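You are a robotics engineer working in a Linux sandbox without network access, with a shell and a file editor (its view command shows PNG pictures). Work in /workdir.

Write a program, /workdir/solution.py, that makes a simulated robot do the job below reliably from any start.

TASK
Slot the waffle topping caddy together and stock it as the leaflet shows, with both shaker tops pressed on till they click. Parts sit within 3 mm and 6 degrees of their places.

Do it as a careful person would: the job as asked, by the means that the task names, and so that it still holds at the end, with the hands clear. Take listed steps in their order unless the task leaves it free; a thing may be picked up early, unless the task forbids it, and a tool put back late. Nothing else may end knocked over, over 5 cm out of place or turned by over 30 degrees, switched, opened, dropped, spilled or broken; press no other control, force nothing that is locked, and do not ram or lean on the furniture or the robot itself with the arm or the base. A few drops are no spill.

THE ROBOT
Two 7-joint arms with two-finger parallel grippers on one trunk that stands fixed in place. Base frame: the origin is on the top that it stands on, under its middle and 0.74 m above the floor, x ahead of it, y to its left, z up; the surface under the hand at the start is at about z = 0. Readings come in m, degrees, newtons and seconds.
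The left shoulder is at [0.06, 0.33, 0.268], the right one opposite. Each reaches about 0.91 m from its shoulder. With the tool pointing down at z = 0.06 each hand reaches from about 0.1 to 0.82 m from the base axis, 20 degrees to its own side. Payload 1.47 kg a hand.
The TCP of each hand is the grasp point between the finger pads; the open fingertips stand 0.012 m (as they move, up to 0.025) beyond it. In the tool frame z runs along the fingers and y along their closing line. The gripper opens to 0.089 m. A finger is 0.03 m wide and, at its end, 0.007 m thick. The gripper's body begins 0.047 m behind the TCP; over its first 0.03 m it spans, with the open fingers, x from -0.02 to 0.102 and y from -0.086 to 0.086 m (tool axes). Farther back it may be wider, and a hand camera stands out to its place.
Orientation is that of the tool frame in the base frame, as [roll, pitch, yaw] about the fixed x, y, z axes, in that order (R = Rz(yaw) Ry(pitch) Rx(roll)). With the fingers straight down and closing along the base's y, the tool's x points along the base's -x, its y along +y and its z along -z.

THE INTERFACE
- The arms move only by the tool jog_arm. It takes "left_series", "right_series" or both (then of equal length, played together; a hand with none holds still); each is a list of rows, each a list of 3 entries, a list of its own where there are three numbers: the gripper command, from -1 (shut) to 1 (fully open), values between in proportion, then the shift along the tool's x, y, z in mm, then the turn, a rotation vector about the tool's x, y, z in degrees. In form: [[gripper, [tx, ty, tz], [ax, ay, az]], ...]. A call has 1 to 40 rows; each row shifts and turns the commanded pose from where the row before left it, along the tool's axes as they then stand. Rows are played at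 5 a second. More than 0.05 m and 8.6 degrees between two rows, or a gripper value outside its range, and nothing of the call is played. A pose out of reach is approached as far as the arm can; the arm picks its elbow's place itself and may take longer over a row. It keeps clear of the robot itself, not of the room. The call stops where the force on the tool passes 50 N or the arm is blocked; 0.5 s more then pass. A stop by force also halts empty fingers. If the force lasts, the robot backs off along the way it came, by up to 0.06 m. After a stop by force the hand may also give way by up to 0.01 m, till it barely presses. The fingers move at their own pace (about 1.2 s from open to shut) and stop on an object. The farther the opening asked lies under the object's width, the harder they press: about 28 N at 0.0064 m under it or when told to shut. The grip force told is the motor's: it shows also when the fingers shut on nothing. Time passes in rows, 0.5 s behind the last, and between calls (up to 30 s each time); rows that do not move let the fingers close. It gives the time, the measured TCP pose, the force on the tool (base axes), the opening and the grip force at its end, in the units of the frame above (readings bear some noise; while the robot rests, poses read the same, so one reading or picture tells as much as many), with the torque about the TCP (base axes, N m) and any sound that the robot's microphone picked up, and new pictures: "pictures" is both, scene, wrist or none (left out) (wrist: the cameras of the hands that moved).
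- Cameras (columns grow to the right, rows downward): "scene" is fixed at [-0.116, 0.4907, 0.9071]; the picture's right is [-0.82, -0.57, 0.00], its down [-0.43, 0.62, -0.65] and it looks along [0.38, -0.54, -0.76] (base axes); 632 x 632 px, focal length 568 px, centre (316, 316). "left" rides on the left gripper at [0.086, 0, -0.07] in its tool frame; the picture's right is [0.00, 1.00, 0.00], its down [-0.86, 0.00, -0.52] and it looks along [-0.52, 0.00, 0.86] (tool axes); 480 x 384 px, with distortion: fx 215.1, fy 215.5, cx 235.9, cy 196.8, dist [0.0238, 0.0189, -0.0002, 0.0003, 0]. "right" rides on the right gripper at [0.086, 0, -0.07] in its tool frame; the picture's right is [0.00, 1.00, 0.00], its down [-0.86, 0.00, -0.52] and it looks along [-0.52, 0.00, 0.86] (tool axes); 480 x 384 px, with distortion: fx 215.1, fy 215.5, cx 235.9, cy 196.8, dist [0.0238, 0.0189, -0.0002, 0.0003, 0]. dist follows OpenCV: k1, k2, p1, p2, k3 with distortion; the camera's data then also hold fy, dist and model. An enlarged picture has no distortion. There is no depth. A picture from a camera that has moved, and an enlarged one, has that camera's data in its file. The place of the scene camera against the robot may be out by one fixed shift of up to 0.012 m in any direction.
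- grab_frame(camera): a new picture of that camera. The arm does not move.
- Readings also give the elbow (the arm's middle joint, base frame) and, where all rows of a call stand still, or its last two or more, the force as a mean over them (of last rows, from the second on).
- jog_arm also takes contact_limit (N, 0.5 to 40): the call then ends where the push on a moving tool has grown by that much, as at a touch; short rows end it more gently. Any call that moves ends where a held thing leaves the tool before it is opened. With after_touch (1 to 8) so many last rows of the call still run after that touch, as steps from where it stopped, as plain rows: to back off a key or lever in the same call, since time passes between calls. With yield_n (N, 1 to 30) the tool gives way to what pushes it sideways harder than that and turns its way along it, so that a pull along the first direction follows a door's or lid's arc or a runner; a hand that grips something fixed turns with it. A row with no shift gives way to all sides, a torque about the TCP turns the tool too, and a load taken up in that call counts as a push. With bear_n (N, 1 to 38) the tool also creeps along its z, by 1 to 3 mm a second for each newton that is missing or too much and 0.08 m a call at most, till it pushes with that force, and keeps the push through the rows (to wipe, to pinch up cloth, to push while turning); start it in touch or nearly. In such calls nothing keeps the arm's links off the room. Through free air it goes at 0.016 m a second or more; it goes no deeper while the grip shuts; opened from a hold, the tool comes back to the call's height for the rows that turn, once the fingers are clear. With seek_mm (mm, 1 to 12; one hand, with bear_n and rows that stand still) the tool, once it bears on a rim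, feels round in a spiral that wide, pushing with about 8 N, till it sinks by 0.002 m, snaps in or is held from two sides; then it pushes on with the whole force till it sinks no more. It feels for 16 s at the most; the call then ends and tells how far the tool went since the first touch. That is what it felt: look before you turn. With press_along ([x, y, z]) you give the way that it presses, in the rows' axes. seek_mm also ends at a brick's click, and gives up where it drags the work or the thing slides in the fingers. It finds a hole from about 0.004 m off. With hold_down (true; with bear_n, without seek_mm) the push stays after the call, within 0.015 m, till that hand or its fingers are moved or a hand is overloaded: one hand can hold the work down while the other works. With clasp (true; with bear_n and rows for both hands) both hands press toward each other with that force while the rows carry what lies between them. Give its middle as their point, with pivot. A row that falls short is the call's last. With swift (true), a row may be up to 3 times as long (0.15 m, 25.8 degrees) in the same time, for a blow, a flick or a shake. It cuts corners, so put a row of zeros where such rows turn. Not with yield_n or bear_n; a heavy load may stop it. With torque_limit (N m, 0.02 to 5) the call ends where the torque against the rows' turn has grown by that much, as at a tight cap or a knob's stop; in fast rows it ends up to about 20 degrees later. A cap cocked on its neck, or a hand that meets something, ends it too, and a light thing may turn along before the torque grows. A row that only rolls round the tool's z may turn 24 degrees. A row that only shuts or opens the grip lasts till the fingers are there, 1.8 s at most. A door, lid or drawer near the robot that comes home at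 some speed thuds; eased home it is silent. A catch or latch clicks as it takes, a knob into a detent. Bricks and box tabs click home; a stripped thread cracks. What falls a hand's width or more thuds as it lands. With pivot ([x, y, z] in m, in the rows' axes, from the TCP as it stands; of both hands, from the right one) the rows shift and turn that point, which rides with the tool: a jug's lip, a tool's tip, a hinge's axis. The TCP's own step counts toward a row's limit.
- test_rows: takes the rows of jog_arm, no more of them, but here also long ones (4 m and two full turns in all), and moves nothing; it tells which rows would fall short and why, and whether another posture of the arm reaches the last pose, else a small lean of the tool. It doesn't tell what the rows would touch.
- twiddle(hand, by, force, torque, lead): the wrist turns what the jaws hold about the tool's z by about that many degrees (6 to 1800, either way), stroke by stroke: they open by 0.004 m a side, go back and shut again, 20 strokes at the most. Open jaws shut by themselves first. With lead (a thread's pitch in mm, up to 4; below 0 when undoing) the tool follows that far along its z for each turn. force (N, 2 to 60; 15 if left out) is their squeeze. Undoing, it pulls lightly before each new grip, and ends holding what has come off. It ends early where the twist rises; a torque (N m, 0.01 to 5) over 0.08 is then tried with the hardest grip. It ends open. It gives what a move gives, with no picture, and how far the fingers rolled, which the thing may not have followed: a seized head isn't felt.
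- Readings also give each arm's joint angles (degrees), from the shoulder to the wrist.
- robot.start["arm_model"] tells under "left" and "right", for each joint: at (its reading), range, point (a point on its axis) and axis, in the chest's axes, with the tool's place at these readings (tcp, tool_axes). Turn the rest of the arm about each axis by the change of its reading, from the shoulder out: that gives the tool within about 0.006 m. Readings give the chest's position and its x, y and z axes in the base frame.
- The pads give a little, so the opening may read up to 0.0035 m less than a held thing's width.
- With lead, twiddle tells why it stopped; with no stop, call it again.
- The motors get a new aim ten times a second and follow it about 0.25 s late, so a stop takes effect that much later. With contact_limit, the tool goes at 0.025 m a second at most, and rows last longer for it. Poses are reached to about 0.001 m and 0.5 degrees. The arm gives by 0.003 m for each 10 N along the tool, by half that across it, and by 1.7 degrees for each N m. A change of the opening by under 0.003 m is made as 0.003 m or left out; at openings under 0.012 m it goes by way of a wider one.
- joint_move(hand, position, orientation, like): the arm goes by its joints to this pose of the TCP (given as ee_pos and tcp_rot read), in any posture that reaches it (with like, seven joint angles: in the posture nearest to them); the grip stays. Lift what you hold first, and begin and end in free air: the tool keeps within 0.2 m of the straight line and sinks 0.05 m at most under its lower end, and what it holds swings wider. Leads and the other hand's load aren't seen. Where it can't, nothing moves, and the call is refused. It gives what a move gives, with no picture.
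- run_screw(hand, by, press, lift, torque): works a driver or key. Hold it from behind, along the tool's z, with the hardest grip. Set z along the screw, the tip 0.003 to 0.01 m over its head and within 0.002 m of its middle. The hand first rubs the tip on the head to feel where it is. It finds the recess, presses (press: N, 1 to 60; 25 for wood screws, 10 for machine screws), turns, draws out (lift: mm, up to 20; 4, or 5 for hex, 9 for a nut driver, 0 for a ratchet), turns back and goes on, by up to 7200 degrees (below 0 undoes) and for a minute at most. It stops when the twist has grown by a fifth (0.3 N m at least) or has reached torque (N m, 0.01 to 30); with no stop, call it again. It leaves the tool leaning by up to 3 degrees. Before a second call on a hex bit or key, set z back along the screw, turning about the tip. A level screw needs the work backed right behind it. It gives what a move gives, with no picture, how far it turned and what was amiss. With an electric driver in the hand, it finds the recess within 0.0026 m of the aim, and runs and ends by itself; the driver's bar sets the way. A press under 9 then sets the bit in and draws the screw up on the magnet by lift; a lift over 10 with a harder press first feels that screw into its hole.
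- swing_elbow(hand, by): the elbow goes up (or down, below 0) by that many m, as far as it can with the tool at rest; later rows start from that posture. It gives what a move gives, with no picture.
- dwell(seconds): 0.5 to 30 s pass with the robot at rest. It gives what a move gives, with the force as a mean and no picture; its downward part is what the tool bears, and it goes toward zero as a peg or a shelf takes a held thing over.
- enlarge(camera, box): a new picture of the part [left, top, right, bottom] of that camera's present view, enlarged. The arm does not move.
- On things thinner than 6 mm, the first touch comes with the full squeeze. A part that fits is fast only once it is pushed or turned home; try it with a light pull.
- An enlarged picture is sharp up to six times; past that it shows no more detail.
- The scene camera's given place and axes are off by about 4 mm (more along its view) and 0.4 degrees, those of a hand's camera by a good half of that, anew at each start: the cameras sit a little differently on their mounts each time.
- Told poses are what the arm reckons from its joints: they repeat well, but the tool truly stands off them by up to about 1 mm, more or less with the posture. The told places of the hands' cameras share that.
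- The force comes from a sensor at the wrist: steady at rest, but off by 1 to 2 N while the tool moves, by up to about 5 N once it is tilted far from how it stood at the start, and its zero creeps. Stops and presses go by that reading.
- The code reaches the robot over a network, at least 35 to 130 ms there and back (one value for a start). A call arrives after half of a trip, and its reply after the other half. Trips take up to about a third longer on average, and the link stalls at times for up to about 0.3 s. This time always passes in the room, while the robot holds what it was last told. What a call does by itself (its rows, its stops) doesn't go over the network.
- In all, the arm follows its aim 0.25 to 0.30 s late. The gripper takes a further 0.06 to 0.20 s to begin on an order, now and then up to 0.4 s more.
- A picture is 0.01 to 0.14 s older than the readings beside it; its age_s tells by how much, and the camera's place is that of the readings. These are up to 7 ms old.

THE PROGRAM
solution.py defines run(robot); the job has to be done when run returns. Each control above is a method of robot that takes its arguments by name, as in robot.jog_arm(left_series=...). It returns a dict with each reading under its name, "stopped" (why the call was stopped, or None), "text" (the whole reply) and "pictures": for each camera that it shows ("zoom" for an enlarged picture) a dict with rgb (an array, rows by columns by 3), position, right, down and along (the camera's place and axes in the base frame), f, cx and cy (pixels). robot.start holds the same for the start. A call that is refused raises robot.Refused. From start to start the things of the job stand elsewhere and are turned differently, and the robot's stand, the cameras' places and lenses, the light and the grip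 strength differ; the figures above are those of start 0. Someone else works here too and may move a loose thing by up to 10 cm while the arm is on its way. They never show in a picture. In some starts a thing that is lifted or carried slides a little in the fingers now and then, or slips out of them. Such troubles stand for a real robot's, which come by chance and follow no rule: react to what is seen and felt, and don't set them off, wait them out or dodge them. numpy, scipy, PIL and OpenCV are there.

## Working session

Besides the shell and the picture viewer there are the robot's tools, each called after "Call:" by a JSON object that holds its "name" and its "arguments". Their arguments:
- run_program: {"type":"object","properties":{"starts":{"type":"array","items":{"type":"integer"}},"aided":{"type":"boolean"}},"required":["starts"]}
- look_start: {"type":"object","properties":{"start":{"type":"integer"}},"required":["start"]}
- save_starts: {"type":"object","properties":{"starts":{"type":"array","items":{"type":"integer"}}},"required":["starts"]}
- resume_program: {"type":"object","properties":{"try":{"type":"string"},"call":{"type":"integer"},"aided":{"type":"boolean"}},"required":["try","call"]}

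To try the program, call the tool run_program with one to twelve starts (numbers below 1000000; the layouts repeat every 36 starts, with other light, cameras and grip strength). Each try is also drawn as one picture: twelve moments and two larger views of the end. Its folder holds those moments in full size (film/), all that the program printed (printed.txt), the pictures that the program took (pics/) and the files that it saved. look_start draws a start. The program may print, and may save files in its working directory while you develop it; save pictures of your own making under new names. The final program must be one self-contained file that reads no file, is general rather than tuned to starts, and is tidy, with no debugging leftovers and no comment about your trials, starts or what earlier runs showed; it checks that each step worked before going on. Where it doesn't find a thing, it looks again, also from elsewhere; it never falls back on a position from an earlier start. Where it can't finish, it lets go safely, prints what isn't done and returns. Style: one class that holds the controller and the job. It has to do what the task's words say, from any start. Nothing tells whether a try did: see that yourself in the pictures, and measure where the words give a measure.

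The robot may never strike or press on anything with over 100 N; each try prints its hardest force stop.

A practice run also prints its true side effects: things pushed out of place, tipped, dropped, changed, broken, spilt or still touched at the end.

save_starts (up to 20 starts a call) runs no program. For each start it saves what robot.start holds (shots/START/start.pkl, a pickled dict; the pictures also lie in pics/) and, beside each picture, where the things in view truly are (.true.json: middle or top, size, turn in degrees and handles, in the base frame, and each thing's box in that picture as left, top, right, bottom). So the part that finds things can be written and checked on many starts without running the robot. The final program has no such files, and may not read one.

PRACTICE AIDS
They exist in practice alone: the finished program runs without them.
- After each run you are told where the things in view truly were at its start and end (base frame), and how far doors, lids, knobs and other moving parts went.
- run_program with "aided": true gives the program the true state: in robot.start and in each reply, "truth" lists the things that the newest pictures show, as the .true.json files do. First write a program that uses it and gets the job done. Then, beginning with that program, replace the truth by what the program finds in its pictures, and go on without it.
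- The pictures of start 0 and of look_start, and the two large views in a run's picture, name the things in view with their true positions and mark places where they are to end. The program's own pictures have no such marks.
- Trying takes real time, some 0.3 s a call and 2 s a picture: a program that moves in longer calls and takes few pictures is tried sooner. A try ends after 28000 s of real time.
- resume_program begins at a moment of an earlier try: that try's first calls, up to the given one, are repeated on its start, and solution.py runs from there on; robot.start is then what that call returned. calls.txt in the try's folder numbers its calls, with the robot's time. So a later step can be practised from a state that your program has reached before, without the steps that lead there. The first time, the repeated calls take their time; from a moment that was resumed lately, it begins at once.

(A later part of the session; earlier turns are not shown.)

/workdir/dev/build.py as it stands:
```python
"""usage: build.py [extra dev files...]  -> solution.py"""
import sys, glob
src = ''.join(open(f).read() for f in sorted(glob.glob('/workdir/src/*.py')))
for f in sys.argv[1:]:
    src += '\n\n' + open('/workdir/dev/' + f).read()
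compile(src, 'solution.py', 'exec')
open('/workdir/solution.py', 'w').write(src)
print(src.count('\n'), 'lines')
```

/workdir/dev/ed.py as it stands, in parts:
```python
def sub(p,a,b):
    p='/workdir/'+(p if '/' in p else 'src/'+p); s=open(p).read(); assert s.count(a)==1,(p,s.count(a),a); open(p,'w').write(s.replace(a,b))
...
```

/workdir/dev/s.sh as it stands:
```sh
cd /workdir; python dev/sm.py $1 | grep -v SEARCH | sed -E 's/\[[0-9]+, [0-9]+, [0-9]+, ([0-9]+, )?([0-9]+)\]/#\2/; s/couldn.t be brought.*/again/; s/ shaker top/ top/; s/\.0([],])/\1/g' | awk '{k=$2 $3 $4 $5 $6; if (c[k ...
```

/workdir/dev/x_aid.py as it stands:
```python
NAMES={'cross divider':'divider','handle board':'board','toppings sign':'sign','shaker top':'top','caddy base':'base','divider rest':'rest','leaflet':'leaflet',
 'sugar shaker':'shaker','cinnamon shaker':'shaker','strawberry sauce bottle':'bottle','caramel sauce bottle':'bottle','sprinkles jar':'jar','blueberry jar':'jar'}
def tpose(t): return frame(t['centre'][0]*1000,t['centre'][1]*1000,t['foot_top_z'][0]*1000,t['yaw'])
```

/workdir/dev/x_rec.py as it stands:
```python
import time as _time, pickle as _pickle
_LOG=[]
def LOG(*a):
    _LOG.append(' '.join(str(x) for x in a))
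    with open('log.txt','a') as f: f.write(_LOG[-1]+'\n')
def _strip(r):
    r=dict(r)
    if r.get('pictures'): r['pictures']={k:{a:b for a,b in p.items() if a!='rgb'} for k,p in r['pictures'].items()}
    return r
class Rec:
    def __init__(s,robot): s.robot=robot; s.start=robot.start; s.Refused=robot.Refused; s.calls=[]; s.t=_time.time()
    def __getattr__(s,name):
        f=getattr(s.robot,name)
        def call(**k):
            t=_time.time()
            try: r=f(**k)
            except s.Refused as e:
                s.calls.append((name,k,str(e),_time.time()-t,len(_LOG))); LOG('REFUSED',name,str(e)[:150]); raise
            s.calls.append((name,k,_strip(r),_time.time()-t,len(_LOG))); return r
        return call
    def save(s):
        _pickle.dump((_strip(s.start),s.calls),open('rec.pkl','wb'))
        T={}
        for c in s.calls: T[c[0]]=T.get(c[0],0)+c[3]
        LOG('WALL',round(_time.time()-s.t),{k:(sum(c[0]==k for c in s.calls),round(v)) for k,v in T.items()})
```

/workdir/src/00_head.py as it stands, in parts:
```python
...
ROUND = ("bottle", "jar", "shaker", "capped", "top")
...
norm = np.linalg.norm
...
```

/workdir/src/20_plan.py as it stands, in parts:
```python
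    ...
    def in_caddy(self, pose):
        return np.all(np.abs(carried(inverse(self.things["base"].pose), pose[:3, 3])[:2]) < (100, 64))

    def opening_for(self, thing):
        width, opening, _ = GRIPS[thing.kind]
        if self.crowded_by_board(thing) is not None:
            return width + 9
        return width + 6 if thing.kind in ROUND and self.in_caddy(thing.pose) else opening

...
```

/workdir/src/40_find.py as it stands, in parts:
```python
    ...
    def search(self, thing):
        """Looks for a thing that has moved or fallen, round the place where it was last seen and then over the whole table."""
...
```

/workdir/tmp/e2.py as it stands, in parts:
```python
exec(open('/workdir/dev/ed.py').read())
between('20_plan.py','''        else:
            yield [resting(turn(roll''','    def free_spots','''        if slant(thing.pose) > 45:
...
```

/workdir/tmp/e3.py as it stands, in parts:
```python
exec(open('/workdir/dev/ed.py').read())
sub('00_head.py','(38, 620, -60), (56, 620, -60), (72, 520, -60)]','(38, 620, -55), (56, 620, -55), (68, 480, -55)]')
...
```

```bash
cd /workdir && python dev/build.py; cp -r src tmp/src_ctx9b; bash dev/s.sh 051 | grep -v EXAMINE | cut -c1-220 | head -50; n=$(grep -n "DROPPED" runs/051_start121/log.txt | head -1 | cut -d: -f1); tail -n +$n runs/051_start121/log.txt | grep -v PRINT | cut -c1-150 | head -70
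```

```text
1826 lines
== 051_start121 done 13 taps 0 1404 s ['2241']
   332 TROUBLE the board slipped out of the left hand
   577 TROUBLE the caramel bottle isn't in its place
   964 TROUBLE DROPPED sign tip=False
   1192 TROUBLE the right hand can't get to the sign
   1241 TROUBLE the left hand can't get to the sign
   1270 TROUBLE the right hand can't get to the sign
   1340 TROUBLE the left hand can't get to the sign
   1368 TROUBLE the right hand can't get to the sign
   1396 TROUBLE the left hand can't get to the sign
   1397 FREE sign
   1397 TROUBLE the sign again
   1399 FREE sign
   1399 TROUBLE the sign again
   1401 FREE sign
   1401 TROUBLE the sign again
   1403 FREE sign
   1403 TROUBLE the sign again
   1404 FREE sign
   1404 TROUBLE the sign again
   PRINT Stopped, as all attempts with the sign failed. Not done: sign.
== 051_start122 done 14 taps 0 957 s ['1505']
   422 TROUBLE the blueberry jar isn't in its place
   485 TROUBLE the strawberry bottle slipped out of the left hand
   cros -0.5,0.8 z8 | cros -0.5,0.1 z8 | hand 0,0.0 z8 | topp 0,0.0 z128 | suga 0.1,-1.0 z8 | cinn 1.1,-0.4 z8 | stra -1.1,0.4 z8 | cara -1,-1.0 z8 | spri -1.9,-0.8 z8 | blue -0.2,2.7 z8!! | shak 0.1,-1.0 z83 | shak 1.1,
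== 051_start123 done 14 taps 3 1171 s ['1878']
   238 TROUBLE DROPPED first divider tip=False
   294 TROUBLE the first divider slipped out of the left hand
   335 FREE first divider
   374 TROUBLE the first divider again
   402 FREE first divider
   456 TROUBLE the first divider again
   989 TROUBLE the first top slipped out of the right hand
   cros 0.4,0.2 z8 | cros 0.6,0.7 z8 | hand 1,-0.1 z8 | topp 1,-0.1 z128 | suga -1.4,-0.1 z8 | cinn 0,0.7 z8 | stra 0,0.3 z8 | cara 1.4,0.1 z8 | spri 0.8,-0.8 z8 | blue 1.2,-0.3 z8 | shak 0,0.7 z83 | shak -1.4,-0.1 z83
== 051_start125 done 16 taps 0 1196 s ['1916']
   207 FREE second top
   283 TROUBLE DROPPED first divider tip=False
   329 FREE first divider
   386 TROUBLE the first divider again
   1057 TROUBLE DROPPED sign tip=True
   1093 FREE sign
   1147 TROUBLE the sign again
   cros 0.3,1.2 z8 | cros 0.5,0.9 z8 | hand 0.9,1.1 z8 | topp 0,0.0 z128 | suga 1.4,0.6 z8 | cinn -1.1,0.8 z8 | stra -0.1,1.2 z8 | cara -0.5,0.4 z8 | spri -0.3,0.2 z8 | blue 0.2,0.8 z8 | shak 1.4,0.6 z83 | shak -1.1,0.8 
964 TROUBLE RuntimeError: DROPPED sign tip=False
965 SEARCH sign
1004 EXAMINE sign [182, 183, 184, 185, 186] 7 0.17 slant 0 [239.0, -142.0, 116.0] err [0.3, -0.2, 0.9] -0.9
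1021 EXAMINE sign [187, 188, 189, 190, 191] 1 0.01 slant 0 [216.0, -226.0, 19.0] err [-0.0, 86.9, 98.4] -0.2
1032 EXAMINE sign [192, 193, 194, 195, 196] 1 0.06 slant 8 [257.0, -139.0, 177.0] err [18.5, -0.9, -59.6] -0.5
1060 EXAMINE sign [202, 203, 204, 205, 206] 7 0.17 slant 9 [236.0, -142.0, 116.0] err [-2.6, -0.4, 1.2] -1.6
1079 EXAMINE sign [207, 208, 209, 210, 211] 1 0.01 slant 11 [216.0, -227.0, 24.0] err [0.0, 87.8, 92.8] 2.7
1090 EXAMINE sign [212, 213, 214, 215, 216] 1 0.07 slant 8 [257.0, -139.0, 177.0] err [18.1, -0.9, -59.8] -0.7
1159 EXAMINE sign [229, 230, 231, 232, 233] 6 0.18 slant 8 [236.0, -141.0, 116.0] err [-2.4, -1.1, 0.8] -1.0
1174 EXAMINE sign [234, 235, 236, 237, 238] 2 0.06 slant 8 [257.0, -139.0, 177.0] err [18.7, -0.7, -59.8] -0.6
1178  #239 r see base q0.74 d [0.2, 1.1, 0.0] [0.0, 0.0, -1.0] err [0.8, 1.2, -0.0] -0.7
1185 CHOOSE sign ('right', 33.3, 0, 'grasp', 4, [269.0, -141.0]) [233.0, -142.0]
1185  #240 r see sign q0.49 d [-2.0, -0.1, -0.0] [-0.0, 0.0, 0.3] err [-1.4, -2.3, 1.0] -0.8
1187  #241 r see sign q0.49 d [-0.6, 0.0, -0.0] [-0.0, 0.0, 0.1] err [-1.9, -2.3, 0.9] -0.6
1192 TROUBLE RuntimeError: the right hand can't get to the sign
1204 CHOOSE sign ('right', 36.5, 180, 'grasp', 1, [269.0, -141.0]) [233.0, -144.0]
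1204  #242 r see sign q0.54 d [1.8, 0.1, 0.0] [0.0, -0.0, -0.0] err [0.2, 2.4, 1.1] -0.7
1206  #243 r see sign q0.54 d [0.2, 0.0, 0.0] [0.0, -0.0, -0.0] err [0.0, 2.5, 1.2] -0.7
1212 TROUBLE RuntimeError: the right hand can't get to the sign
1233 CHOOSE sign ('left', 35.5, 180, 'grasp', 1, [269.0, -141.0]) [233.0, -143.0]
1233  #244 l see sign q0.53 d [0.1, 0.5, -0.1] [-0.0, 0.1, 0.9] err [-0.1, 3.0, 1.3] 0.2
1235  #245 l see sign q0.55 d [-0.1, 0.0, -0.0] [-0.0, 0.0, 0.0] err [0.0, 3.0, 1.2] 0.2
1241 TROUBLE RuntimeError: the left hand can't get to the sign
1261 CHOOSE sign ('right', 45.1, 180, 'grasp', 3, [269.0, -141.0]) [233.0, -143.0]
1261  #246 r see sign q0.45 d [-1.1, -0.2, 0.0] [0.0, -0.1, -0.6] err [1.4, 2.7, 0.6] -0.4
1263  #247 r see sign q0.47 d [0.0, 0.0, -0.0] [0.0, -0.0, -0.1] err [1.4, 2.7, 0.6] -0.5
1270 TROUBLE RuntimeError: the right hand can't get to the sign
1282 CHOOSE sign ('right', 42.3, 0, 'grasp', 4, [269.0, -141.0]) [233.0, -144.0]
1282  #248 r see sign q0.49 d [0.3, -0.3, 0.1] [0.0, -0.0, -0.2] err [-0.8, -2.4, 1.0] -0.7
1284  #249 r see sign q0.51 d [-0.2, 0.1, -0.0] [-0.0, 0.0, 0.0] err [-1.0, -2.6, 1.0] -0.7
1289 TROUBLE RuntimeError: the right hand can't get to the sign
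1301 CHOOSE sign ('right', 36.6, 180, 'grasp', 1, [269.0, -141.0]) [233.0, -144.0]
1301  #250 r see sign q0.59 d [0.9, 0.2, 0.0] [0.0, -0.0, -0.1] err [0.1, 2.7, 1.2] -0.8
1303  #251 r see sign q0.58 d [0.1, 0.0, 0.0] [0.0, -0.0, -0.1] err [-0.0, 2.7, 1.2] -0.9
1309 TROUBLE RuntimeError: the right hand can't get to the sign
1330 CHOOSE sign ('left', 43.8, 180, 'grasp', 1, [269.0, -141.0]) [233.0, -142.0]
1330  #252 l see sign q0.55 d [0.1, 0.3, -0.0] [-0.0, 0.2, 1.0] err [-0.2, 3.0, 1.2] 0.2
1332  #253 l see sign q0.54 d [-0.0, -0.1, 0.0] [-0.0, 0.0, 0.0] err [-0.2, 3.0, 1.2] 0.2
1340 TROUBLE RuntimeError: the left hand can't get to the sign
1361 CHOOSE sign ('right', 47.1, 180, 'grasp', 3, [269.0, -141.0]) [233.0, -142.0]
1361  #254 r see sign q0.47 d [-1.0, -0.1, -0.0] [0.0, -0.1, -0.8] err [1.1, 2.8, 0.7] -0.6
1363  #255 r see sign q0.46 d [0.0, -0.1, 0.0] [0.0, -0.0, -0.0] err [1.1, 2.7, 0.7] -0.6
1368 TROUBLE RuntimeError: the right hand can't get to the sign
1388 CHOOSE sign ('left', 44.4, 0, 'grasp', 4, [269.0, -141.0]) [233.0, -143.0]
1388  #256 l see sign q0.51 d [-1.0, 0.3, -0.1] [-0.0, 0.1, 0.8] err [-1.8, -3.0, 1.0] 0.2
1390  #257 l see sign q0.48 d [-0.0, -0.1, 0.0] [-0.0, 0.0, 0.1] err [-1.8, -2.9, 0.9] 0.3
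1396 TROUBLE RuntimeError: the left hand can't get to the sign
1397 CHOOSE sign None [233.0, -144.0]
1397 FREE sign
1397 CHOOSE sign None [233.0, -144.0]
1397 TROUBLE RuntimeError: the sign couldn't be brought to its place in one go
1399 CHOOSE sign None [233.0, -144.0]
1399 FREE sign
1399 CHOOSE sign None [233.0, -144.0]
1399 TROUBLE RuntimeError: the sign couldn't be brought to its place in one go
1401 CHOOSE sign None [233.0, -144.0]
1401 FREE sign
1401 CHOOSE sign None [233.0, -144.0]
1401 TROUBLE RuntimeError: the sign couldn't be brought to its place in one go
1403 CHOOSE sign None [233.0, -144.0]
1403 FREE sign
1403 CHOOSE sign None [233.0, -144.0]
1403 TROUBLE RuntimeError: the sign couldn't be brought to its place in one go
1404 CHOOSE sign None [233.0, -144.0]
1404 FREE sign
1404 CHOOSE sign None [233.0, -144.0]
1404 TROUBLE RuntimeError: the sign couldn't be brought to its place in one go
WALL 2241 {'jog_arm': (419, 1198), 'joint_move': (174, 683), 'enlarge': (258, 168), 'test_rows': (76, 26), 'dwell': (27, 82)}
```

```bash
cd /workdir && python - <<'EOF'
exec(open('/workdir/dev/ed.py').read())
sub('20_plan.py','return width + 6 if thing.kind in ROUND and self.in_caddy(thing.pose) else opening','return width + 6 if self.in_caddy(thing.pose) else opening')
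EOF
cat dev/st.py; python dev/st.py 038 039 041 042 050 051
```

```text
import sys,glob,ast,re,numpy as np,collections
W={'strawberry':(-65,31.3),'blueberry':(0,31.3),'caramel':(65,31.3),'sugar':(-65,-31.3),'sprinkles':(0,-31.3),'cinnamon':(65,-31.3),'toppings':(0,0)}
E=collections.defaultdict(list); D=[]
for d in sorted(sum((glob.glob('/workdir/runs/'+a+'*') for a in sys.argv[1:]),[])):
    L=open(d+'/log.txt').read().split('\n'); T=ast.literal_eval([l for l in L if l.startswith('END')][0][4:])
    b=[t for t in T if t['name']=='caddy base'][0]; ref=[t for t in T if t['name'] in('caddy base','cross divider','handle board')]
    c=np.mean([t['centre'][:2] for t in ref],0); a=np.radians(b['yaw']+np.mean([(t['yaw']-b['yaw']+45)%90-45 for t in ref])); Rm=np.array([[np.cos(a),np.sin(a)],[-np.sin(a),np.cos(a)]])
    for t in T:
        k=t['name'].split()[0]
        if k in W:
            e=Rm@(np.array(t['centre'][:2])-c)*1000-W[k]; E[k].append(e)
            l=[l for l in L if ' see '+('sign' if k=='toppings' else k) in l][-1]; s=Rm@np.array(ast.literal_eval(re.search(r' d (\[.*?\])',l).group(1))[:2]); D.append((np.linalg.norm(e-s),d[-3:],k,e.round(1),s.round(1)))
for k,e in E.items():
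    e=np.array(e); r=np.sort(np.linalg.norm(e,axis=1)); print(k,e.mean(0).round(2),e.std(0).round(2),r[-4:].round(1))
D.sort(key=lambda x:-x[0]); print('seen vs end rms',np.sqrt(np.mean([d[0]**2 for d in D]))); [print(round(d[0],1),*d[1:]) for d in D[:8]]Traceback (most recent call last):
  File "/workdir/dev/st.py", line 5, in <module>
    L=open(d+'/log.txt').read().split('\n'); T=ast.literal_eval([l for l in L if l.startswith('END')][0][4:])
                                                                ~~~~~~~~~~~~~~~~~~~~~~~~~~~~~~~~~~~~~^^^
IndexError: list index out of range
```

```bash
cd /workdir && cat > dev/st.py <<'EOF'
import sys,glob,ast,re,numpy as np,collections,pickle
W={'strawberry':(-65,31.3),'blueberry':(0,31.3),'caramel':(65,31.3),'sugar':(-65,-31.3),'sprinkles':(0,-31.3),'cinnamon':(65,-31.3),'toppings':(0,0)}
E=collections.defaultdict(list); D=[]; worst=[]
for d in sorted(sum((glob.glob('/workdir/runs/'+a+'*') for a in sys.argv[1:]),[])):
    L=open(d+'/log.txt').read().split('\n'); T=[l for l in L if l.startswith('END')]
    if not T: continue
    T=ast.literal_eval(T[0][4:])
    b=[t for t in T if t['name']=='caddy base'][0]; ref=[t for t in T if t['name'] in('caddy base','cross divider','handle board')]
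    c=np.mean([t['centre'][:2] for t in ref],0); a=np.radians(b['yaw']+np.mean([(t['yaw']-b['yaw']+45)%90-45 for t in ref])); Rm=np.array([[np.cos(a),np.sin(a)],[-np.sin(a),np.cos(a)]])
    w=[]
    for t in T:
        k=t['name'].split()[0]
        if k in W:
            e=Rm@(np.array(t['centre'][:2])-c)*1000-W[k]; E[k].append(e)
            l=[l for l in L if ' see '+('sign' if k=='toppings' else k) in l][-1]; s=np.array(ast.literal_eval(re.search(r' d (\[.*?\])',l).group(1))[:2])
            s=np.array([-s[1],s[0]])*np.sign(W[k][1]); w.append((round(float(np.linalg.norm(e)),1),d.split('/')[-1],k,e.round(1).tolist(),'seen',s.tolist()))
            if k!='toppings': D.append(e-s)
    worst.append(max(w))
for k,e in E.items():
    e=np.array(e); r=np.sort(np.linalg.norm(e,axis=1)); print(k,e.mean(0).round(2),e.std(0).round(2),r[-4:].round(1))
print(len(worst),'runs; end - seen std',np.std(D,0).round(2)); [print(*w) for w in sorted(worst)[::-1][:8]]
EOF
python dev/st.py 038 039 041 042 050 051
```

```text
toppings [-0.02  0.19] [0.73 0.47] [1.5 1.5 1.5 1.5]
sugar [-0.43  0.04] [0.85 0.71] [1.8 1.9 2.  2.2]
cinnamon [-0.27  0.22] [1.09 0.7 ] [1.9 2.  2.  2. ]
strawberry [-0.35 -0.12] [0.73 0.73] [1.7 2.  2.1 2.2]
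caramel [-0.25 -0.13] [0.76 0.86] [1.7 2.2 2.4 2.5]
sprinkles [-0.3  -0.45] [0.71 0.73] [1.9 2.  2.  2.6]
blueberry [0.07 0.59] [0.63 0.68] [1.6 1.8 1.8 2.5]
35 runs; end - seen std [0.42 0.48]
2.6 038_start103 sprinkles [-1.7, -1.9] seen [-1.1, -1.4]
2.5 051_start122 blueberry [0.1, 2.5] seen [-0.1, 1.7]
2.5 039_start108 caramel [-1.5, 1.9] seen [-0.9, 1.6]
2.4 041_start116 caramel [-1.4, 2.0] seen [-1.5, 1.5]
2.2 050_start1107 sugar [-1.8, -1.2] seen [-1.4, 0.1]
2.2 038_start97 strawberry [-2.1, -0.4] seen [-1.2, 0.1]
2.2 038_start95 caramel [0.5, -2.2] seen [0.2, -1.1]
2.1 038_start99 strawberry [-2.1, -0.3] seen [-1.2, 0.6]
```

```bash
cd /workdir
python dev/build.py x_rec.py x_aid.py x5.py
```

```text
1923 lines
```

Call:
{"name": "run_program", "arguments": {"starts": [128,129,130,131,132,133,134,135,136,137,138,139], "aided": true}}

```text
start 128: the program ran to its end; ended at 868 s after 623 calls; force stops 0; side effects: none; picture: runs/052_start128/film.png
truly, at the start (base frame, m): cross divider middle [0.313, 0.3, 0.028], turned -82.0 degrees; cross divider middle [0.367, 0.308, 0.028], turned -82.0 degrees; handle board middle [0.422, 0.316, 0.072], turned -82.0 degrees; toppings sign middle [0.122, 0.159, 0.022], turned -147.0 degrees; sugar shaker middle [0.402, -0.179, 0.043], turned -127.0 degrees; cinnamon shaker middle [0.245, -0.302, 0.043], turned 88.0 degrees; strawberry sauce bottle middle [0.27, -0.155, 0.065], turned 119.0 degrees; caramel sauce bottle middle [0.472, 0.019, 0.065], turned 145.0 degrees; sprinkles jar middle [0.257, -0.42, 0.044], turned 163.0 degrees; blueberry jar middle [0.377, -0.296, 0.044], turned -40.0 degrees; shaker top middle [0.171, -0.019, 0.009], turned -170.0 degrees; shaker top middle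 [0.132, 0.055, 0.009], turned 82.0 degrees; leaflet middle [0.618, -0.253, 0.133], turned -91.0 degrees; caddy base middle [0.289, 0.033, 0.024], turned -91.0 degrees; divider rest middle [0.367, 0.308, 0.011], turned -82.0 degrees
truly, at the end (base frame, m): cross divider middle [0.292, 0.066, 0.031], turned -1.0 degrees; cross divider middle [0.29, 0.001, 0.031], turned -1.0 degrees; handle board middle [0.29, 0.033, 0.075], turned -91.0 degrees; toppings sign middle [0.291, 0.035, 0.15], turned -91.0 degrees; sugar shaker middle [0.261, 0.101, 0.051], turned -7.0 degrees; cinnamon shaker middle [0.258, -0.029, 0.051], turned -80.0 degrees; strawberry sauce bottle middle [0.323, 0.098, 0.073], turned 74.0 degrees; caramel sauce bottle middle [0.321, -0.032, 0.073], turned 25.0 degrees; sprinkles jar middle [0.258, 0.034, 0.052], turned 36.0 degrees; blueberry jar middle [0.322, 0.032, 0.052], turned -77.0 degrees; shaker top middle [0.261, 0.101, 0.092], turned 131.0 degrees; shaker top middle [0.258, -0.029, 0.092], turned -175.0 degrees

start 129: the program ran to its end; ended at 225 s after 135 calls; force stops 0; side effects: none; picture: runs/052_start129/film.png
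truly, at the start (base frame, m): cross divider middle [0.359, 0.202, 0.028], turned -106.0 degrees; cross divider middle [0.412, 0.188, 0.028], turned -106.0 degrees; handle board middle [0.465, 0.173, 0.072], turned -106.0 degrees; toppings sign middle [0.069, 0.117, 0.022], turned 160.0 degrees; sugar shaker middle [0.248, -0.461, 0.043], turned 26.0 degrees; cinnamon shaker middle [0.412, 0.007, 0.043], turned 177.0 degrees; strawberry sauce bottle middle [0.498, -0.104, 0.065], turned 100.0 degrees; caramel sauce bottle middle [0.245, -0.547, 0.065], turned 126.0 degrees; sprinkles jar middle [0.418, -0.38, 0.044], turned -81.0 degrees; shaker top middle [0.079, -0.071, 0.009], turned 52.0 degrees; shaker top middle [0.422, -0.299, 0.009], turned -27.0 degrees; divider rest middle [0.412, 0.188, 0.011], turned -106.0 degrees; leaflet middle [0.599, -0.379, 0.133], turned -94.0 degrees; caddy base middle [0.287, -0.075, 0.024], turned -94.0 degrees
truly, at the end (base frame, m): cross divider middle [0.359, 0.202, 0.028], turned -106.0 degrees; cross divider middle [0.412, 0.188, 0.028], turned -106.0 degrees; handle board middle [0.465, 0.173, 0.072], turned -106.0 degrees; toppings sign middle [0.069, 0.117, 0.022], turned 160.0 degrees; sugar shaker middle [0.248, -0.461, 0.043], turned 26.0 degrees; cinnamon shaker middle [0.412, 0.007, 0.043], turned 177.0 degrees; strawberry sauce bottle middle [0.498, -0.104, 0.065], turned 100.0 degrees; caramel sauce bottle middle [0.245, -0.547, 0.065], turned 126.0 degrees; sprinkles jar middle [0.418, -0.38, 0.044], turned -81.0 degrees; shaker top middle [0.079, -0.071, 0.009], turned 52.0 degrees; shaker top middle [0.422, -0.299, 0.009], turned -27.0 degrees
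Stopped, as not found: sugar shaker. Not done: first divider, second divider, board, blueberry jar, strawberry bottle, caramel bottle, sprinkles jar, sugar shaker, cinnamon shaker, first shaker top, second shaker top, sign.

start 130: the program ran to its end; ended at 1210 s after 817 calls; force stops 0; side effects: none; picture: runs/052_start130/film.png
truly, at the start (base frame, m): cross divider middle [0.179, 0.352, 0.028], turned -87.0 degrees; cross divider middle [0.234, 0.354, 0.028], turned -87.0 degrees; handle board middle [0.289, 0.357, 0.072], turned -87.0 degrees; toppings sign middle [0.051, 0.117, 0.022], turned 93.0 degrees; sugar shaker middle [0.397, -0.156, 0.043], turned -81.0 degrees; cinnamon shaker middle [0.386, 0.011, 0.043], turned 79.0 degrees; strawberry sauce bottle middle [0.261, -0.304, 0.065], turned 146.0 degrees; caramel sauce bottle middle [0.312, -0.381, 0.065], turned -14.0 degrees; sprinkles jar middle [0.343, -0.081, 0.044], turned -54.0 degrees; blueberry jar middle [0.473, 0.078, 0.044], turned -10.0 degrees; shaker top middle [0.329, -0.206, 0.009], turned 145.0 degrees; shaker top middle [0.121, 0.006, 0.009], turned -9.0 degrees; leaflet middle [0.621, -0.179, 0.133], turned -83.0 degrees; caddy base middle [0.257, 0.062, 0.024], turned -83.0 degrees; divider rest middle [0.234, 0.354, 0.011], turned -87.0 degrees
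truly, at the end (base frame, m): cross divider middle [0.254, 0.096, 0.031], turned -173.0 degrees; cross divider middle [0.262, 0.03, 0.031], turned 7.0 degrees; handle board middle [0.258, 0.063, 0.075], turned 96.0 degrees; toppings sign middle [0.258, 0.062, 0.15], turned 97.0 degrees; sugar shaker middle [0.219, 0.125, 0.051], turned 76.0 degrees; cinnamon shaker middle [0.234, -0.004, 0.051], turned -95.0 degrees; strawberry sauce bottle middle [0.282, 0.131, 0.073], turned 42.0 degrees; caramel sauce bottle middle [0.297, 0.001, 0.073], turned 8.0 degrees; sprinkles jar middle [0.225, 0.058, 0.052], turned -167.0 degrees; blueberry jar middle [0.29, 0.066, 0.052], turned -94.0 degrees; shaker top middle [0.234, -0.004, 0.092], turned -58.0 degrees; shaker top middle [0.219, 0.125, 0.092], turned -162.0 degrees

start 131: the program ran to its end; ended at 918 s after 643 calls; force stops 0; side effects: none; picture: runs/052_start131/film.png
truly, at the start (base frame, m): cross divider middle [0.317, 0.365, 0.028], turned -76.0 degrees; cross divider middle [0.37, 0.379, 0.028], turned -76.0 degrees; handle board middle [0.424, 0.392, 0.072], turned -76.0 degrees; toppings sign middle [0.148, 0.035, 0.022], turned 179.0 degrees; sugar shaker middle [0.307, -0.099, 0.043], turned 103.0 degrees; cinnamon shaker middle [0.484, 0.207, 0.043], turned 118.0 degrees; strawberry sauce bottle middle [0.398, -0.106, 0.065], turned -75.0 degrees; caramel sauce bottle middle [0.181, -0.286, 0.065], turned 119.0 degrees; sprinkles jar middle [0.085, -0.081, 0.044], turned 52.0 degrees; blueberry jar middle [0.272, -0.291, 0.044], turned 38.0 degrees; shaker top middle [0.338, -0.38, 0.009], turned 170.0 degrees; shaker top middle [0.472, -0.154, 0.009], turned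 6.0 degrees; caddy base middle [0.296, 0.074, 0.024], turned -85.0 degrees; divider rest middle [0.37, 0.379, 0.011], turned -76.0 degrees; leaflet middle [0.638, -0.171, 0.133], turned -81.0 degrees
truly, at the end (base frame, m): cross divider middle [0.294, 0.107, 0.031], turned 5.0 degrees; cross divider middle [0.3, 0.042, 0.031], turned 5.0 degrees; handle board middle [0.296, 0.073, 0.075], turned -85.0 degrees; toppings sign middle [0.297, 0.073, 0.15], turned 95.0 degrees; sugar shaker middle [0.259, 0.137, 0.051], turned 3.0 degrees; cinnamon shaker middle [0.27, 0.007, 0.051], turned -41.0 degrees; strawberry sauce bottle middle [0.321, 0.142, 0.073], turned -55.0 degrees; caramel sauce bottle middle [0.331, 0.012, 0.073], turned 93.0 degrees; sprinkles jar middle [0.265, 0.072, 0.052], turned -63.0 degrees; blueberry jar middle [0.328, 0.077, 0.052], turned 88.0 degrees; shaker top middle [0.259, 0.137, 0.092], turned -19.0 degrees; shaker top middle [0.27, 0.007, 0.092], turned 132.0 degrees

start 132: the program ran to its end; ended at 861 s after 609 calls; force stops 0; side effects: none; picture: runs/052_start132/film.png
truly, at the start (base frame, m): cross divider middle [0.417, 0.205, 0.028], turned -116.0 degrees; cross divider middle [0.467, 0.181, 0.028], turned -116.0 degrees; handle board middle [0.517, 0.157, 0.072], turned -116.0 degrees; toppings sign middle [0.162, -0.046, 0.022], turned 53.0 degrees; sugar shaker middle [0.317, -0.36, 0.043], turned -27.0 degrees; cinnamon shaker middle [0.337, -0.282, 0.043], turned 22.0 degrees; strawberry sauce bottle middle [0.237, -0.24, 0.065], turned -19.0 degrees; caramel sauce bottle middle [0.192, -0.396, 0.065], turned -28.0 degrees; sprinkles jar middle [0.188, -0.548, 0.044], turned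 -145.0 degrees; blueberry jar middle [0.396, -0.101, 0.044], turned 106.0 degrees; shaker top middle [0.067, -0.121, 0.009], turned 132.0 degrees; shaker top middle [0.398, -0.181, 0.009], turned -92.0 degrees; leaflet middle [0.565, -0.346, 0.133], turned -100.0 degrees; divider rest middle [0.467, 0.181, 0.011], turned -116.0 degrees; caddy base middle [0.28, -0.082, 0.024], turned -97.0 degrees
truly, at the end (base frame, m): cross divider middle [0.285, -0.05, 0.031], turned 173.0 degrees; cross divider middle [0.277, -0.115, 0.031], turned 173.0 degrees; handle board middle [0.281, -0.082, 0.075], turned 83.0 degrees; toppings sign middle [0.281, -0.083, 0.15], turned 84.0 degrees; sugar shaker middle [0.258, -0.012, 0.051], turned 86.0 degrees; cinnamon shaker middle [0.241, -0.143, 0.051], turned -134.0 degrees; strawberry sauce bottle middle [0.32, -0.021, 0.073], turned 68.0 degrees; caramel sauce bottle middle [0.303, -0.15, 0.073], turned 1.0 degrees; sprinkles jar middle [0.249, -0.078, 0.052], turned 89.0 degrees; blueberry jar middle [0.312, -0.085, 0.052], turned 117.0 degrees; shaker top middle [0.241, -0.143, 0.092], turned 36.0 degrees; shaker top middle [0.258, -0.012, 0.092], turned 23.0 degrees

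start 133: the program ran to its end; ended at 954 s after 642 calls; force stops 0; side effects: none; picture: runs/052_start133/film.png
truly, at the start (base frame, m): handle board middle [0.298, 0.389, 0.072], turned -121.0 degrees; toppings sign middle [0.399, 0.268, 0.022], turned 109.0 degrees; sugar shaker middle [0.28, -0.06, 0.043], turned 98.0 degrees; cinnamon shaker middle [0.382, -0.073, 0.043], turned -73.0 degrees; strawberry sauce bottle middle [0.333, -0.191, 0.065], turned -86.0 degrees; caramel sauce bottle middle [0.115, -0.136, 0.065], turned -55.0 degrees; sprinkles jar middle [0.354, -0.323, 0.044], turned -21.0 degrees; blueberry jar middle [0.444, 0.044, 0.044], turned -141.0 degrees; shaker top middle [0.123, 0.203, 0.009], turned -63.0 degrees; shaker top middle [0.148, 0.001, 0.009], turned 72.0 degrees; divider rest middle [0.251, 0.418, 0.011], turned -121.0 degrees; scrap tray middle [0.386, 0.66, 0.015], turned -91.0 degrees; leaflet middle [0.59, -0.19, 0.133], turned -91.0 degrees; caddy base middle [0.263, 0.098, 0.024], turned -91.0 degrees; portion wheel middle [0.28, 0.818, 0.026], turned -91.0 degrees; cereal stirrer middle [0.421, 0.834, 0.01], turned -91.0 degrees
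truly, at the end (base frame, m): cross divider middle [0.265, 0.13, 0.031], turned 178.0 degrees; cross divider middle [0.263, 0.064, 0.031], turned 178.0 degrees; handle board middle [0.264, 0.097, 0.075], turned 89.0 degrees; toppings sign middle [0.264, 0.097, 0.15], turned 89.0 degrees; sugar shaker middle [0.234, 0.164, 0.051], turned -8.0 degrees; cinnamon shaker middle [0.231, 0.034, 0.051], turned 166.0 degrees; strawberry sauce bottle middle [0.296, 0.161, 0.073], turned -27.0 degrees; caramel sauce bottle middle [0.294, 0.031, 0.073], turned -12.0 degrees; sprinkles jar middle [0.232, 0.099, 0.052], turned 143.0 degrees; blueberry jar middle [0.294, 0.096, 0.052], turned -173.0 degrees; shaker top middle [0.231, 0.034, 0.092], turned 56.0 degrees; shaker top middle [0.234, 0.164, 0.092], turned -108.0 degrees

start 134: the program ran to its end; ended at 889 s after 607 calls; force stops 0; side effects: none; picture: runs/052_start134/film.png
truly, at the start (base frame, m): cross divider middle [0.329, 0.391, 0.028], turned -96.0 degrees; cross divider middle [0.383, 0.385, 0.028], turned -96.0 degrees; handle board middle [0.438, 0.379, 0.072], turned -96.0 degrees; toppings sign middle [0.164, 0.2, 0.022], turned 3.0 degrees; sugar shaker middle [0.176, 0.005, 0.043], turned 144.0 degrees; cinnamon shaker middle [0.335, -0.036, 0.043], turned -97.0 degrees; strawberry sauce bottle middle [0.047, -0.092, 0.065], turned 21.0 degrees; caramel sauce bottle middle [0.446, -0.055, 0.065], turned -5.0 degrees; sprinkles jar middle [0.1, -0.181, 0.044], turned -95.0 degrees; blueberry jar middle [0.486, 0.106, 0.044], turned 47.0 degrees; shaker top middle [0.227, -0.149, 0.009], turned -177.0 degrees; shaker top middle [0.292, -0.257, 0.009], turned 153.0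 degrees; divider rest middle [0.383, 0.385, 0.011], turned -96.0 degrees; caddy base middle [0.308, 0.113, 0.024], turned -94.0 degrees; leaflet middle [0.62, -0.191, 0.133], turned -94.0 degrees
truly, at the end (base frame, m): cross divider middle [0.312, 0.146, 0.031], turned 176.0 degrees; cross divider middle [0.307, 0.08, 0.031], turned 176.0 degrees; handle board middle [0.309, 0.112, 0.075], turned 85.0 degrees; toppings sign middle [0.309, 0.114, 0.15], turned -95.0 degrees; sugar shaker middle [0.283, 0.182, 0.051], turned -85.0 degrees; cinnamon shaker middle [0.274, 0.051, 0.051], turned 168.0 degrees; strawberry sauce bottle middle [0.345, 0.176, 0.073], turned 121.0 degrees; caramel sauce bottle middle [0.336, 0.045, 0.073], turned 52.0 degrees; sprinkles jar middle [0.278, 0.115, 0.052], turned 52.0 degrees; blueberry jar middle [0.341, 0.111, 0.052], turned 42.0 degrees; shaker top middle [0.274, 0.051, 0.092], turned -47.0 degrees; shaker top middle [0.283, 0.182, 0.092], turned -76.0 degrees

start 135: the program ran to its end; ended at 930 s after 654 calls; force stops 0; side effects: none; picture: runs/052_start135/film.png
truly, at the start (base frame, m): cross divider middle [0.294, 0.472, 0.028], turned -92.0 degrees; cross divider middle [0.349, 0.471, 0.028], turned -92.0 degrees; handle board middle [0.404, 0.469, 0.072], turned -92.0 degrees; toppings sign middle [0.453, 0.21, 0.022], turned 7.0 degrees; sugar shaker middle [0.133, 0.041, 0.043], turned 58.0 degrees; cinnamon shaker middle [0.395, 0.126, 0.043], turned -170.0 degrees; strawberry sauce bottle middle [0.485, -0.159, 0.065], turned 108.0 degrees; caramel sauce bottle middle [0.355, -0.003, 0.065], turned 46.0 degrees; sprinkles jar middle [0.35, -0.171, 0.044], turned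 0.0 degrees; blueberry jar middle [0.456, -0.251, 0.044], turned -124.0 degrees; shaker top middle [0.125, 0.226, 0.009], turned 104.0 degrees; shaker top middle [0.135, 0.138, 0.009], turned -118.0 degrees; leaflet middle [0.636, -0.084, 0.133], turned -85.0 degrees; caddy base middle [0.277, 0.163, 0.024], turned -85.0 degrees; divider rest middle [0.349, 0.471, 0.011], turned -92.0 degrees
truly, at the end (base frame, m): cross divider middle [0.275, 0.196, 0.031], turned -175.0 degrees; cross divider middle [0.281, 0.131, 0.031], turned -175.0 degrees; handle board middle [0.278, 0.164, 0.075], turned 95.0 degrees; toppings sign middle [0.278, 0.164, 0.15], turned -85.0 degrees; sugar shaker middle [0.24, 0.228, 0.051], turned -131.0 degrees; cinnamon shaker middle [0.253, 0.096, 0.051], turned 0.0 degrees; strawberry sauce bottle middle [0.302, 0.232, 0.073], turned -36.0 degrees; caramel sauce bottle middle [0.315, 0.102, 0.073], turned -39.0 degrees; sprinkles jar middle [0.246, 0.161, 0.052], turned 156.0 degrees; blueberry jar middle [0.309, 0.167, 0.052], turned -43.0 degrees; shaker top middle [0.24, 0.228, 0.092], turned -10.0 degrees; shaker top middle [0.253, 0.096, 0.092], turned 8.0 degrees

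start 136: the program ran to its end; ended at 845 s after 604 calls; force stops 0; side effects: none; picture: runs/052_start136/film.png
truly, at the start (base frame, m): cross divider middle [0.379, 0.35, 0.028], turned -96.0 degrees; cross divider middle [0.434, 0.344, 0.028], turned -96.0 degrees; handle board middle [0.488, 0.339, 0.072], turned -96.0 degrees; toppings sign middle [0.083, 0.169, 0.022], turned 107.0 degrees; sugar shaker middle [0.353, -0.161, 0.043], turned -157.0 degrees; cinnamon shaker middle [0.18, 0.106, 0.043], turned -81.0 degrees; strawberry sauce bottle middle [0.362, -0.319, 0.065], turned 145.0 degrees; caramel sauce bottle middle [0.412, 0.073, 0.065], turned 112.0 degrees; sprinkles jar middle [0.153, -0.204, 0.044], turned -30.0 degrees; blueberry jar middle [0.254, -0.072, 0.044], turned 65.0 degrees; shaker top middle [0.127, -0.066, 0.009], turned 142.0 degrees; shaker top middle [0.473, -0.018, 0.009], turned -71.0 degrees; leaflet middle [0.623, -0.158, 0.133], turned -92.0 degrees; divider rest middle [0.434, 0.344, 0.011], turned -96.0 degrees; caddy base middle [0.3, 0.134, 0.024], turned -92.0 degrees
truly, at the end (base frame, m): cross divider middle [0.302, 0.167, 0.031], turned 178.0 degrees; cross divider middle [0.3, 0.101, 0.031], turned -2.0 degrees; handle board middle [0.301, 0.134, 0.075], turned 88.0 degrees; toppings sign middle [0.302, 0.134, 0.15], turned -92.0 degrees; sugar shaker middle [0.272, 0.202, 0.051], turned -9.0 degrees; cinnamon shaker middle [0.266, 0.072, 0.051], turned -83.0 degrees; strawberry sauce bottle middle [0.334, 0.199, 0.073], turned 173.0 degrees; caramel sauce bottle middle [0.33, 0.069, 0.073], turned 110.0 degrees; sprinkles jar middle [0.27, 0.136, 0.052], turned 133.0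 degrees; blueberry jar middle [0.332, 0.133, 0.052], turned 152.0 degrees; shaker top middle [0.266, 0.072, 0.092], turned -54.0 degrees; shaker top middle [0.272, 0.202, 0.092], turned -45.0 degrees

start 137: the program ran to its end; ended at 3487 s after 2501 calls; force stops 0; side effects: none; picture: runs/052_start137/film.png
truly, at the start (base frame, m): cross divider middle [0.195, 0.272, 0.028], turned -114.0 degrees; cross divider middle [0.245, 0.25, 0.028], turned -114.0 degrees; handle board middle [0.295, 0.227, 0.072], turned -114.0 degrees; toppings sign middle [0.145, -0.125, 0.022], turned -98.0 degrees; sugar shaker middle [0.395, -0.212, 0.043], turned 83.0 degrees; cinnamon shaker middle [0.212, -0.528, 0.043], turned -164.0 degrees; strawberry sauce bottle middle [0.048, -0.191, 0.065], turned -110.0 degrees; caramel sauce bottle middle [0.372, -0.316, 0.065], turned 32.0 degrees; sprinkles jar middle [0.279, -0.385, 0.044], turned -152.0 degrees; blueberry jar middle [0.2, -0.215, 0.044], turned 34.0 degrees; shaker top middle [0.285, -0.295, 0.009], turned 126.0 degrees; shaker top middle [0.443, -0.07, 0.009], turned -135.0 degrees; caddy base middle [0.293, -0.069, 0.024], turned -95.0 degrees; leaflet middle [0.603, -0.376, 0.133], turned -95.0 degrees; divider rest middle [0.245, 0.25, 0.011], turned -114.0 degrees
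truly, at the end (base frame, m): cross divider middle [0.299, -0.037, 0.031], turned 176.0 degrees; cross divider middle [0.294, -0.103, 0.031], turned 175.0 degrees; handle board middle [0.297, -0.07, 0.075], turned -95.0 degrees; toppings sign middle [0.145, -0.125, 0.022], turned -98.0 degrees; sugar shaker middle [0.261, 0.069, 0.043], turned -22.0 degrees; cinnamon shaker middle [0.26, -0.132, 0.051], turned 71.0 degrees; strawberry sauce bottle middle [0.333, -0.009, 0.073], turned -158.0 degrees; caramel sauce bottle middle [0.322, -0.136, 0.073], turned -33.0 degrees; sprinkles jar middle [0.265, -0.069, 0.052], turned -172.0 degrees; blueberry jar middle [0.328, -0.073, 0.052], turned 120.0 degrees; shaker top middle [0.285, -0.295, 0.009], turned 126.0 degrees; shaker top middle [0.261, 0.069, 0.084], turned 135.0 degrees
Stopped, as all attempts with the sugar shaker failed. Not done: first shaker top, second shaker top, sign.

start 138: the program ran to its end; ended at 885 s after 634 calls; force stops 0; side effects: none; picture: runs/052_start138/film.png
truly, at the start (base frame, m): cross divider middle [0.221, 0.396, 0.028], turned -103.0 degrees; cross divider middle [0.274, 0.383, 0.028], turned -103.0 degrees; handle board middle [0.328, 0.371, 0.072], turned -103.0 degrees; toppings sign middle [0.498, 0.338, 0.022], turned 50.0 degrees; sugar shaker middle [0.081, 0.11, 0.043], turned -178.0 degrees; cinnamon shaker middle [0.445, 0.181, 0.043], turned 86.0 degrees; strawberry sauce bottle middle [0.203, -0.236, 0.065], turned 171.0 degrees; caramel sauce bottle middle [0.339, -0.216, 0.065], turned 115.0 degrees; sprinkles jar middle [0.365, -0.02, 0.044], turned 49.0 degrees; blueberry jar middle [0.23, -0.333, 0.044], turned 152.0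 degrees; shaker top middle [0.114, -0.132, 0.009], turned -46.0 degrees; shaker top middle [0.174, 0.011, 0.009], turned -78.0 degrees; leaflet middle [0.616, -0.125, 0.133], turned -90.0 degrees; caddy base middle [0.291, 0.142, 0.024], turned -91.0 degrees; divider rest middle [0.274, 0.383, 0.011], turned -103.0 degrees
truly, at the end (base frame, m): cross divider middle [0.292, 0.175, 0.031], turned 179.0 degrees; cross divider middle [0.291, 0.11, 0.031], turned 179.0 degrees; handle board middle [0.291, 0.143, 0.075], turned 89.0 degrees; toppings sign middle [0.291, 0.142, 0.15], turned -91.0 degrees; sugar shaker middle [0.261, 0.209, 0.051], turned -73.0 degrees; cinnamon shaker middle [0.259, 0.078, 0.051], turned -124.0 degrees; strawberry sauce bottle middle [0.324, 0.207, 0.073], turned 125.0 degrees; caramel sauce bottle middle [0.322, 0.077, 0.073], turned 174.0 degrees; sprinkles jar middle [0.259, 0.143, 0.052], turned -73.0 degrees; blueberry jar middle [0.325, 0.142, 0.052], turned 91.0 degrees; shaker top middle [0.259, 0.078, 0.092], turned -153.0 degrees; shaker top middle [0.261, 0.209, 0.092], turned -4.0 degrees

start 139: the program ran to its end; ended at 914 s after 632 calls; force stops 0; side effects: none; picture: runs/052_start139/film.png
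truly, at the start (base frame, m): cross divider middle [0.266, 0.292, 0.028], turned -89.0 degrees; handle board middle [0.321, 0.294, 0.072], turned -89.0 degrees; toppings sign middle [0.066, 0.162, 0.022], turned -126.0 degrees; sugar shaker middle [0.271, -0.131, 0.043], turned -19.0 degrees; cinnamon shaker middle [0.235, -0.249, 0.043], turned -82.0 degrees; strawberry sauce bottle middle [0.392, -0.357, 0.065], turned 58.0 degrees; caramel sauce bottle middle [0.357, -0.161, 0.065], turned -103.0 degrees; sprinkles jar middle [0.386, -0.237, 0.044], turned 115.0 degrees; blueberry jar middle [0.422, 0.156, 0.044], turned 119.0 degrees; shaker top middle [0.097, 0.062, 0.009], turned -90.0 degrees; shaker top middle [0.101, -0.225, 0.009], turned 8.0 degrees; leaflet middle [0.609, -0.238, 0.133], turned -87.0 degrees; divider rest middle [0.266, 0.292, 0.011], turned -89.0 degrees; caddy base middle [0.264, 0.049, 0.024], turned -87.0 degrees
truly, at the end (base frame, m): cross divider middle [0.263, 0.082, 0.031], turned 3.0 degrees; cross divider middle [0.266, 0.016, 0.031], turned -177.0 degrees; handle board middle [0.265, 0.048, 0.075], turned -87.0 degrees; toppings sign middle [0.265, 0.049, 0.15], turned 92.0 degrees; sugar shaker middle [0.23, 0.112, 0.051], turned -140.0 degrees; cinnamon shaker middle [0.236, -0.018, 0.051], turned 35.0 degrees; strawberry sauce bottle middle [0.293, 0.116, 0.073], turned 134.0 degrees; caramel sauce bottle middle [0.298, -0.014, 0.073], turned -55.0 degrees; sprinkles jar middle [0.233, 0.047, 0.052], turned -108.0 degrees; blueberry jar middle [0.297, 0.05, 0.052], turned 149.0 degrees; shaker top middle [0.236, -0.018, 0.092], turned 88.0 degrees; shaker top middle [0.23, 0.112, 0.092], turned 142.0 degrees
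```

```bash
cd /workdir && python dev/build.py; bash dev/s.sh 052 | grep -v EXAMINE | grep -v "cros " | cut -c1-150 | head -60; python dev/st.py 052 | tail -9 | head -5; cut -c1-150 runs/052_start129/log.txt | head -40
```

```text
1826 lines
== 052_start128 done 14 taps 1 859 s ['1516']
   622 TROUBLE the cinnamon shaker has moved
== 052_start129 done 0 taps 0 223 s ['351']
   PRINT Stopped, as not found: sugar shaker. Not done: first divider, second divider, board, blueberry jar, strawberry bottle, caram
== 052_start130 done 14 taps 0 1200 s ['2014']
   208 FREE first divider
   280 TROUBLE the first divider slipped out of the right hand
   328 FREE first divider
   385 TROUBLE the first divider again
   527 TROUBLE the board slipped out of the left hand
   700 TROUBLE the strawberry bottle has slid in the left hand
== 052_start131 done 14 taps 1 908 s ['1595']
== 052_start132 done 14 taps 2 851 s ['1544']
== 052_start133 done 14 taps 4 944 s ['1654']
   573 TROUBLE the sprinkles jar has moved
== 052_start134 done 14 taps 0 879 s ['1570']
== 052_start135 done 14 taps 1 920 s ['1647']
   829 TROUBLE the cinnamon shaker isn't in its place
== 052_start136 done 14 taps 0 836 s ['1493']
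== 052_start137 done 10 taps 8 3480 s ['5767']
   684 TROUBLE the sprinkles jar doesn't go in
   986 TROUBLE the first top doesn't go in
   1098 TROUBLE the sugar shaker isn't in its place
   1134 TROUBLE the sugar shaker sits askew in the right hand
   1326 TROUBLE the sugar shaker can't be found
   1512 TROUBLE the sugar shaker can't be found
   1692 TROUBLE the sugar shaker can't be found
   1864 TROUBLE the sugar shaker can't be found
   2042 TROUBLE the sugar shaker can't be found
   PRINT Stopped, as all attempts with the sugar shaker failed. Not done: first top, second shaker top, sign.
== 052_start138 done 14 taps 3 875 s ['1576']
== 052_start139 done 14 taps 0 903 s ['1603']
   653 TROUBLE the cinnamon shaker has slid in the left hand
10 runs; end - seen std [0.47 0.43]
2.4 052_start136 cinnamon [-1.8, -1.5] seen [-0.6, -0.3]
2.4 052_start135 sugar [-2.3, -0.7] seen [-2.0, 0.3]
2.3 052_start131 caramel [-0.2, -2.3] seen [-0.1, -1.1]
2.3 052_start130 sprinkles [1.1, -2.1] seen [0.4, -1.3]
48  #12 r see base q0.93 d [0.5, -0.1, -0.9] [0.0, 0.0, -2.0] err [0.8, 3.1, 0.9] -0.0
62  #13 l see board q0.56 d [-4.9, -0.1, -1.8] [0.0, 0.0, -1.6] err [-1.6, 0.9, 1.8] 0.4
65  #14 l see first divider q0.77 d [-2.3, -1.4, -1.8] [0.0, 0.0, -1.6] err [-1.9, 0.2, 1.8] 0.4
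68  #15 l see second divider q0.77 d [5.0, -2.8, -2.3] [0.0, 0.0, -1.6] err [-1.7, 0.9, 2.3] 0.4
81  #16 r see blueberry jar q0.38 d [-2.9, -0.8, -3.3] [0.0, 0.0, 0.0] err [-1.9, 3.7, 3.8]
83  #17 r see strawberry bottle q0.53 d [3.9, -2.9, 1.5] [0.0, 0.0, 0.0] err [2.1, 4.4, -1.4]
87  #18 r see caramel bottle q0.44 d [-1.5, 0.5, 1.5] [0.0, 0.0, 0.0] err [3.1, 3.3, -1.5]
90  #19 r see sprinkles jar q0.43 d [1.5, 0.2, 1.5] [0.0, 0.0, 0.0] err [2.0, 3.5, -1.0]
93  #20 r see cinnamon shaker q0.51 d [0.9, 1.0, -0.5] [0.0, 0.0, 0.0] err [0.7, 3.5, 0.5]
105  #21 l see sign q0.55 d [-2.1, 1.6, -1.5] [0.0, 0.0, -0.4] err [-1.3, 0.3, 1.5] -0.4
112  #22 l see sugar shaker q0.01 d [-13.0, -9.7, 0.8] [0.0, 0.0, 0.0] err [544.5, -365.1, -0.5]
118  #23 l see first shaker top q1.00 d [-3.1, 2.4, -4.9] [0.0, 0.0, 0.0] err [-1.3, -0.1, 5.4]
131  #24 r see second shaker top q1.00 d [-3.0, -3.0, -5.6] [0.0, 0.0, 0.0] err [0.7, 4.0, 6.1]
179  #37 l see sugar shaker q0.08 d [11.6, -2.8, 0.2] [0.0, 0.0, 0.0] err [698.5, -304.9, 2.2]
180  #38 l see sugar shaker q0.08 d [-15.6, 13.4, -1.5] [0.0, 0.0, 0.0] err [609.3, -334.0, 4.7]
223  #51 l see sugar shaker q0.08 d [0.8, -0.2, -0.8] [0.0, 0.0, 0.0] err [750.6, -187.0, 1.8]
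PRINT Stopped, as not found: sugar shaker. Not done: first divider, second divider, board, blueberry jar, strawberry bottle, caramel bottle, sprinkles
WALL 351 {'joint_move': (83, 288), 'enlarge': (52, 38)}
```

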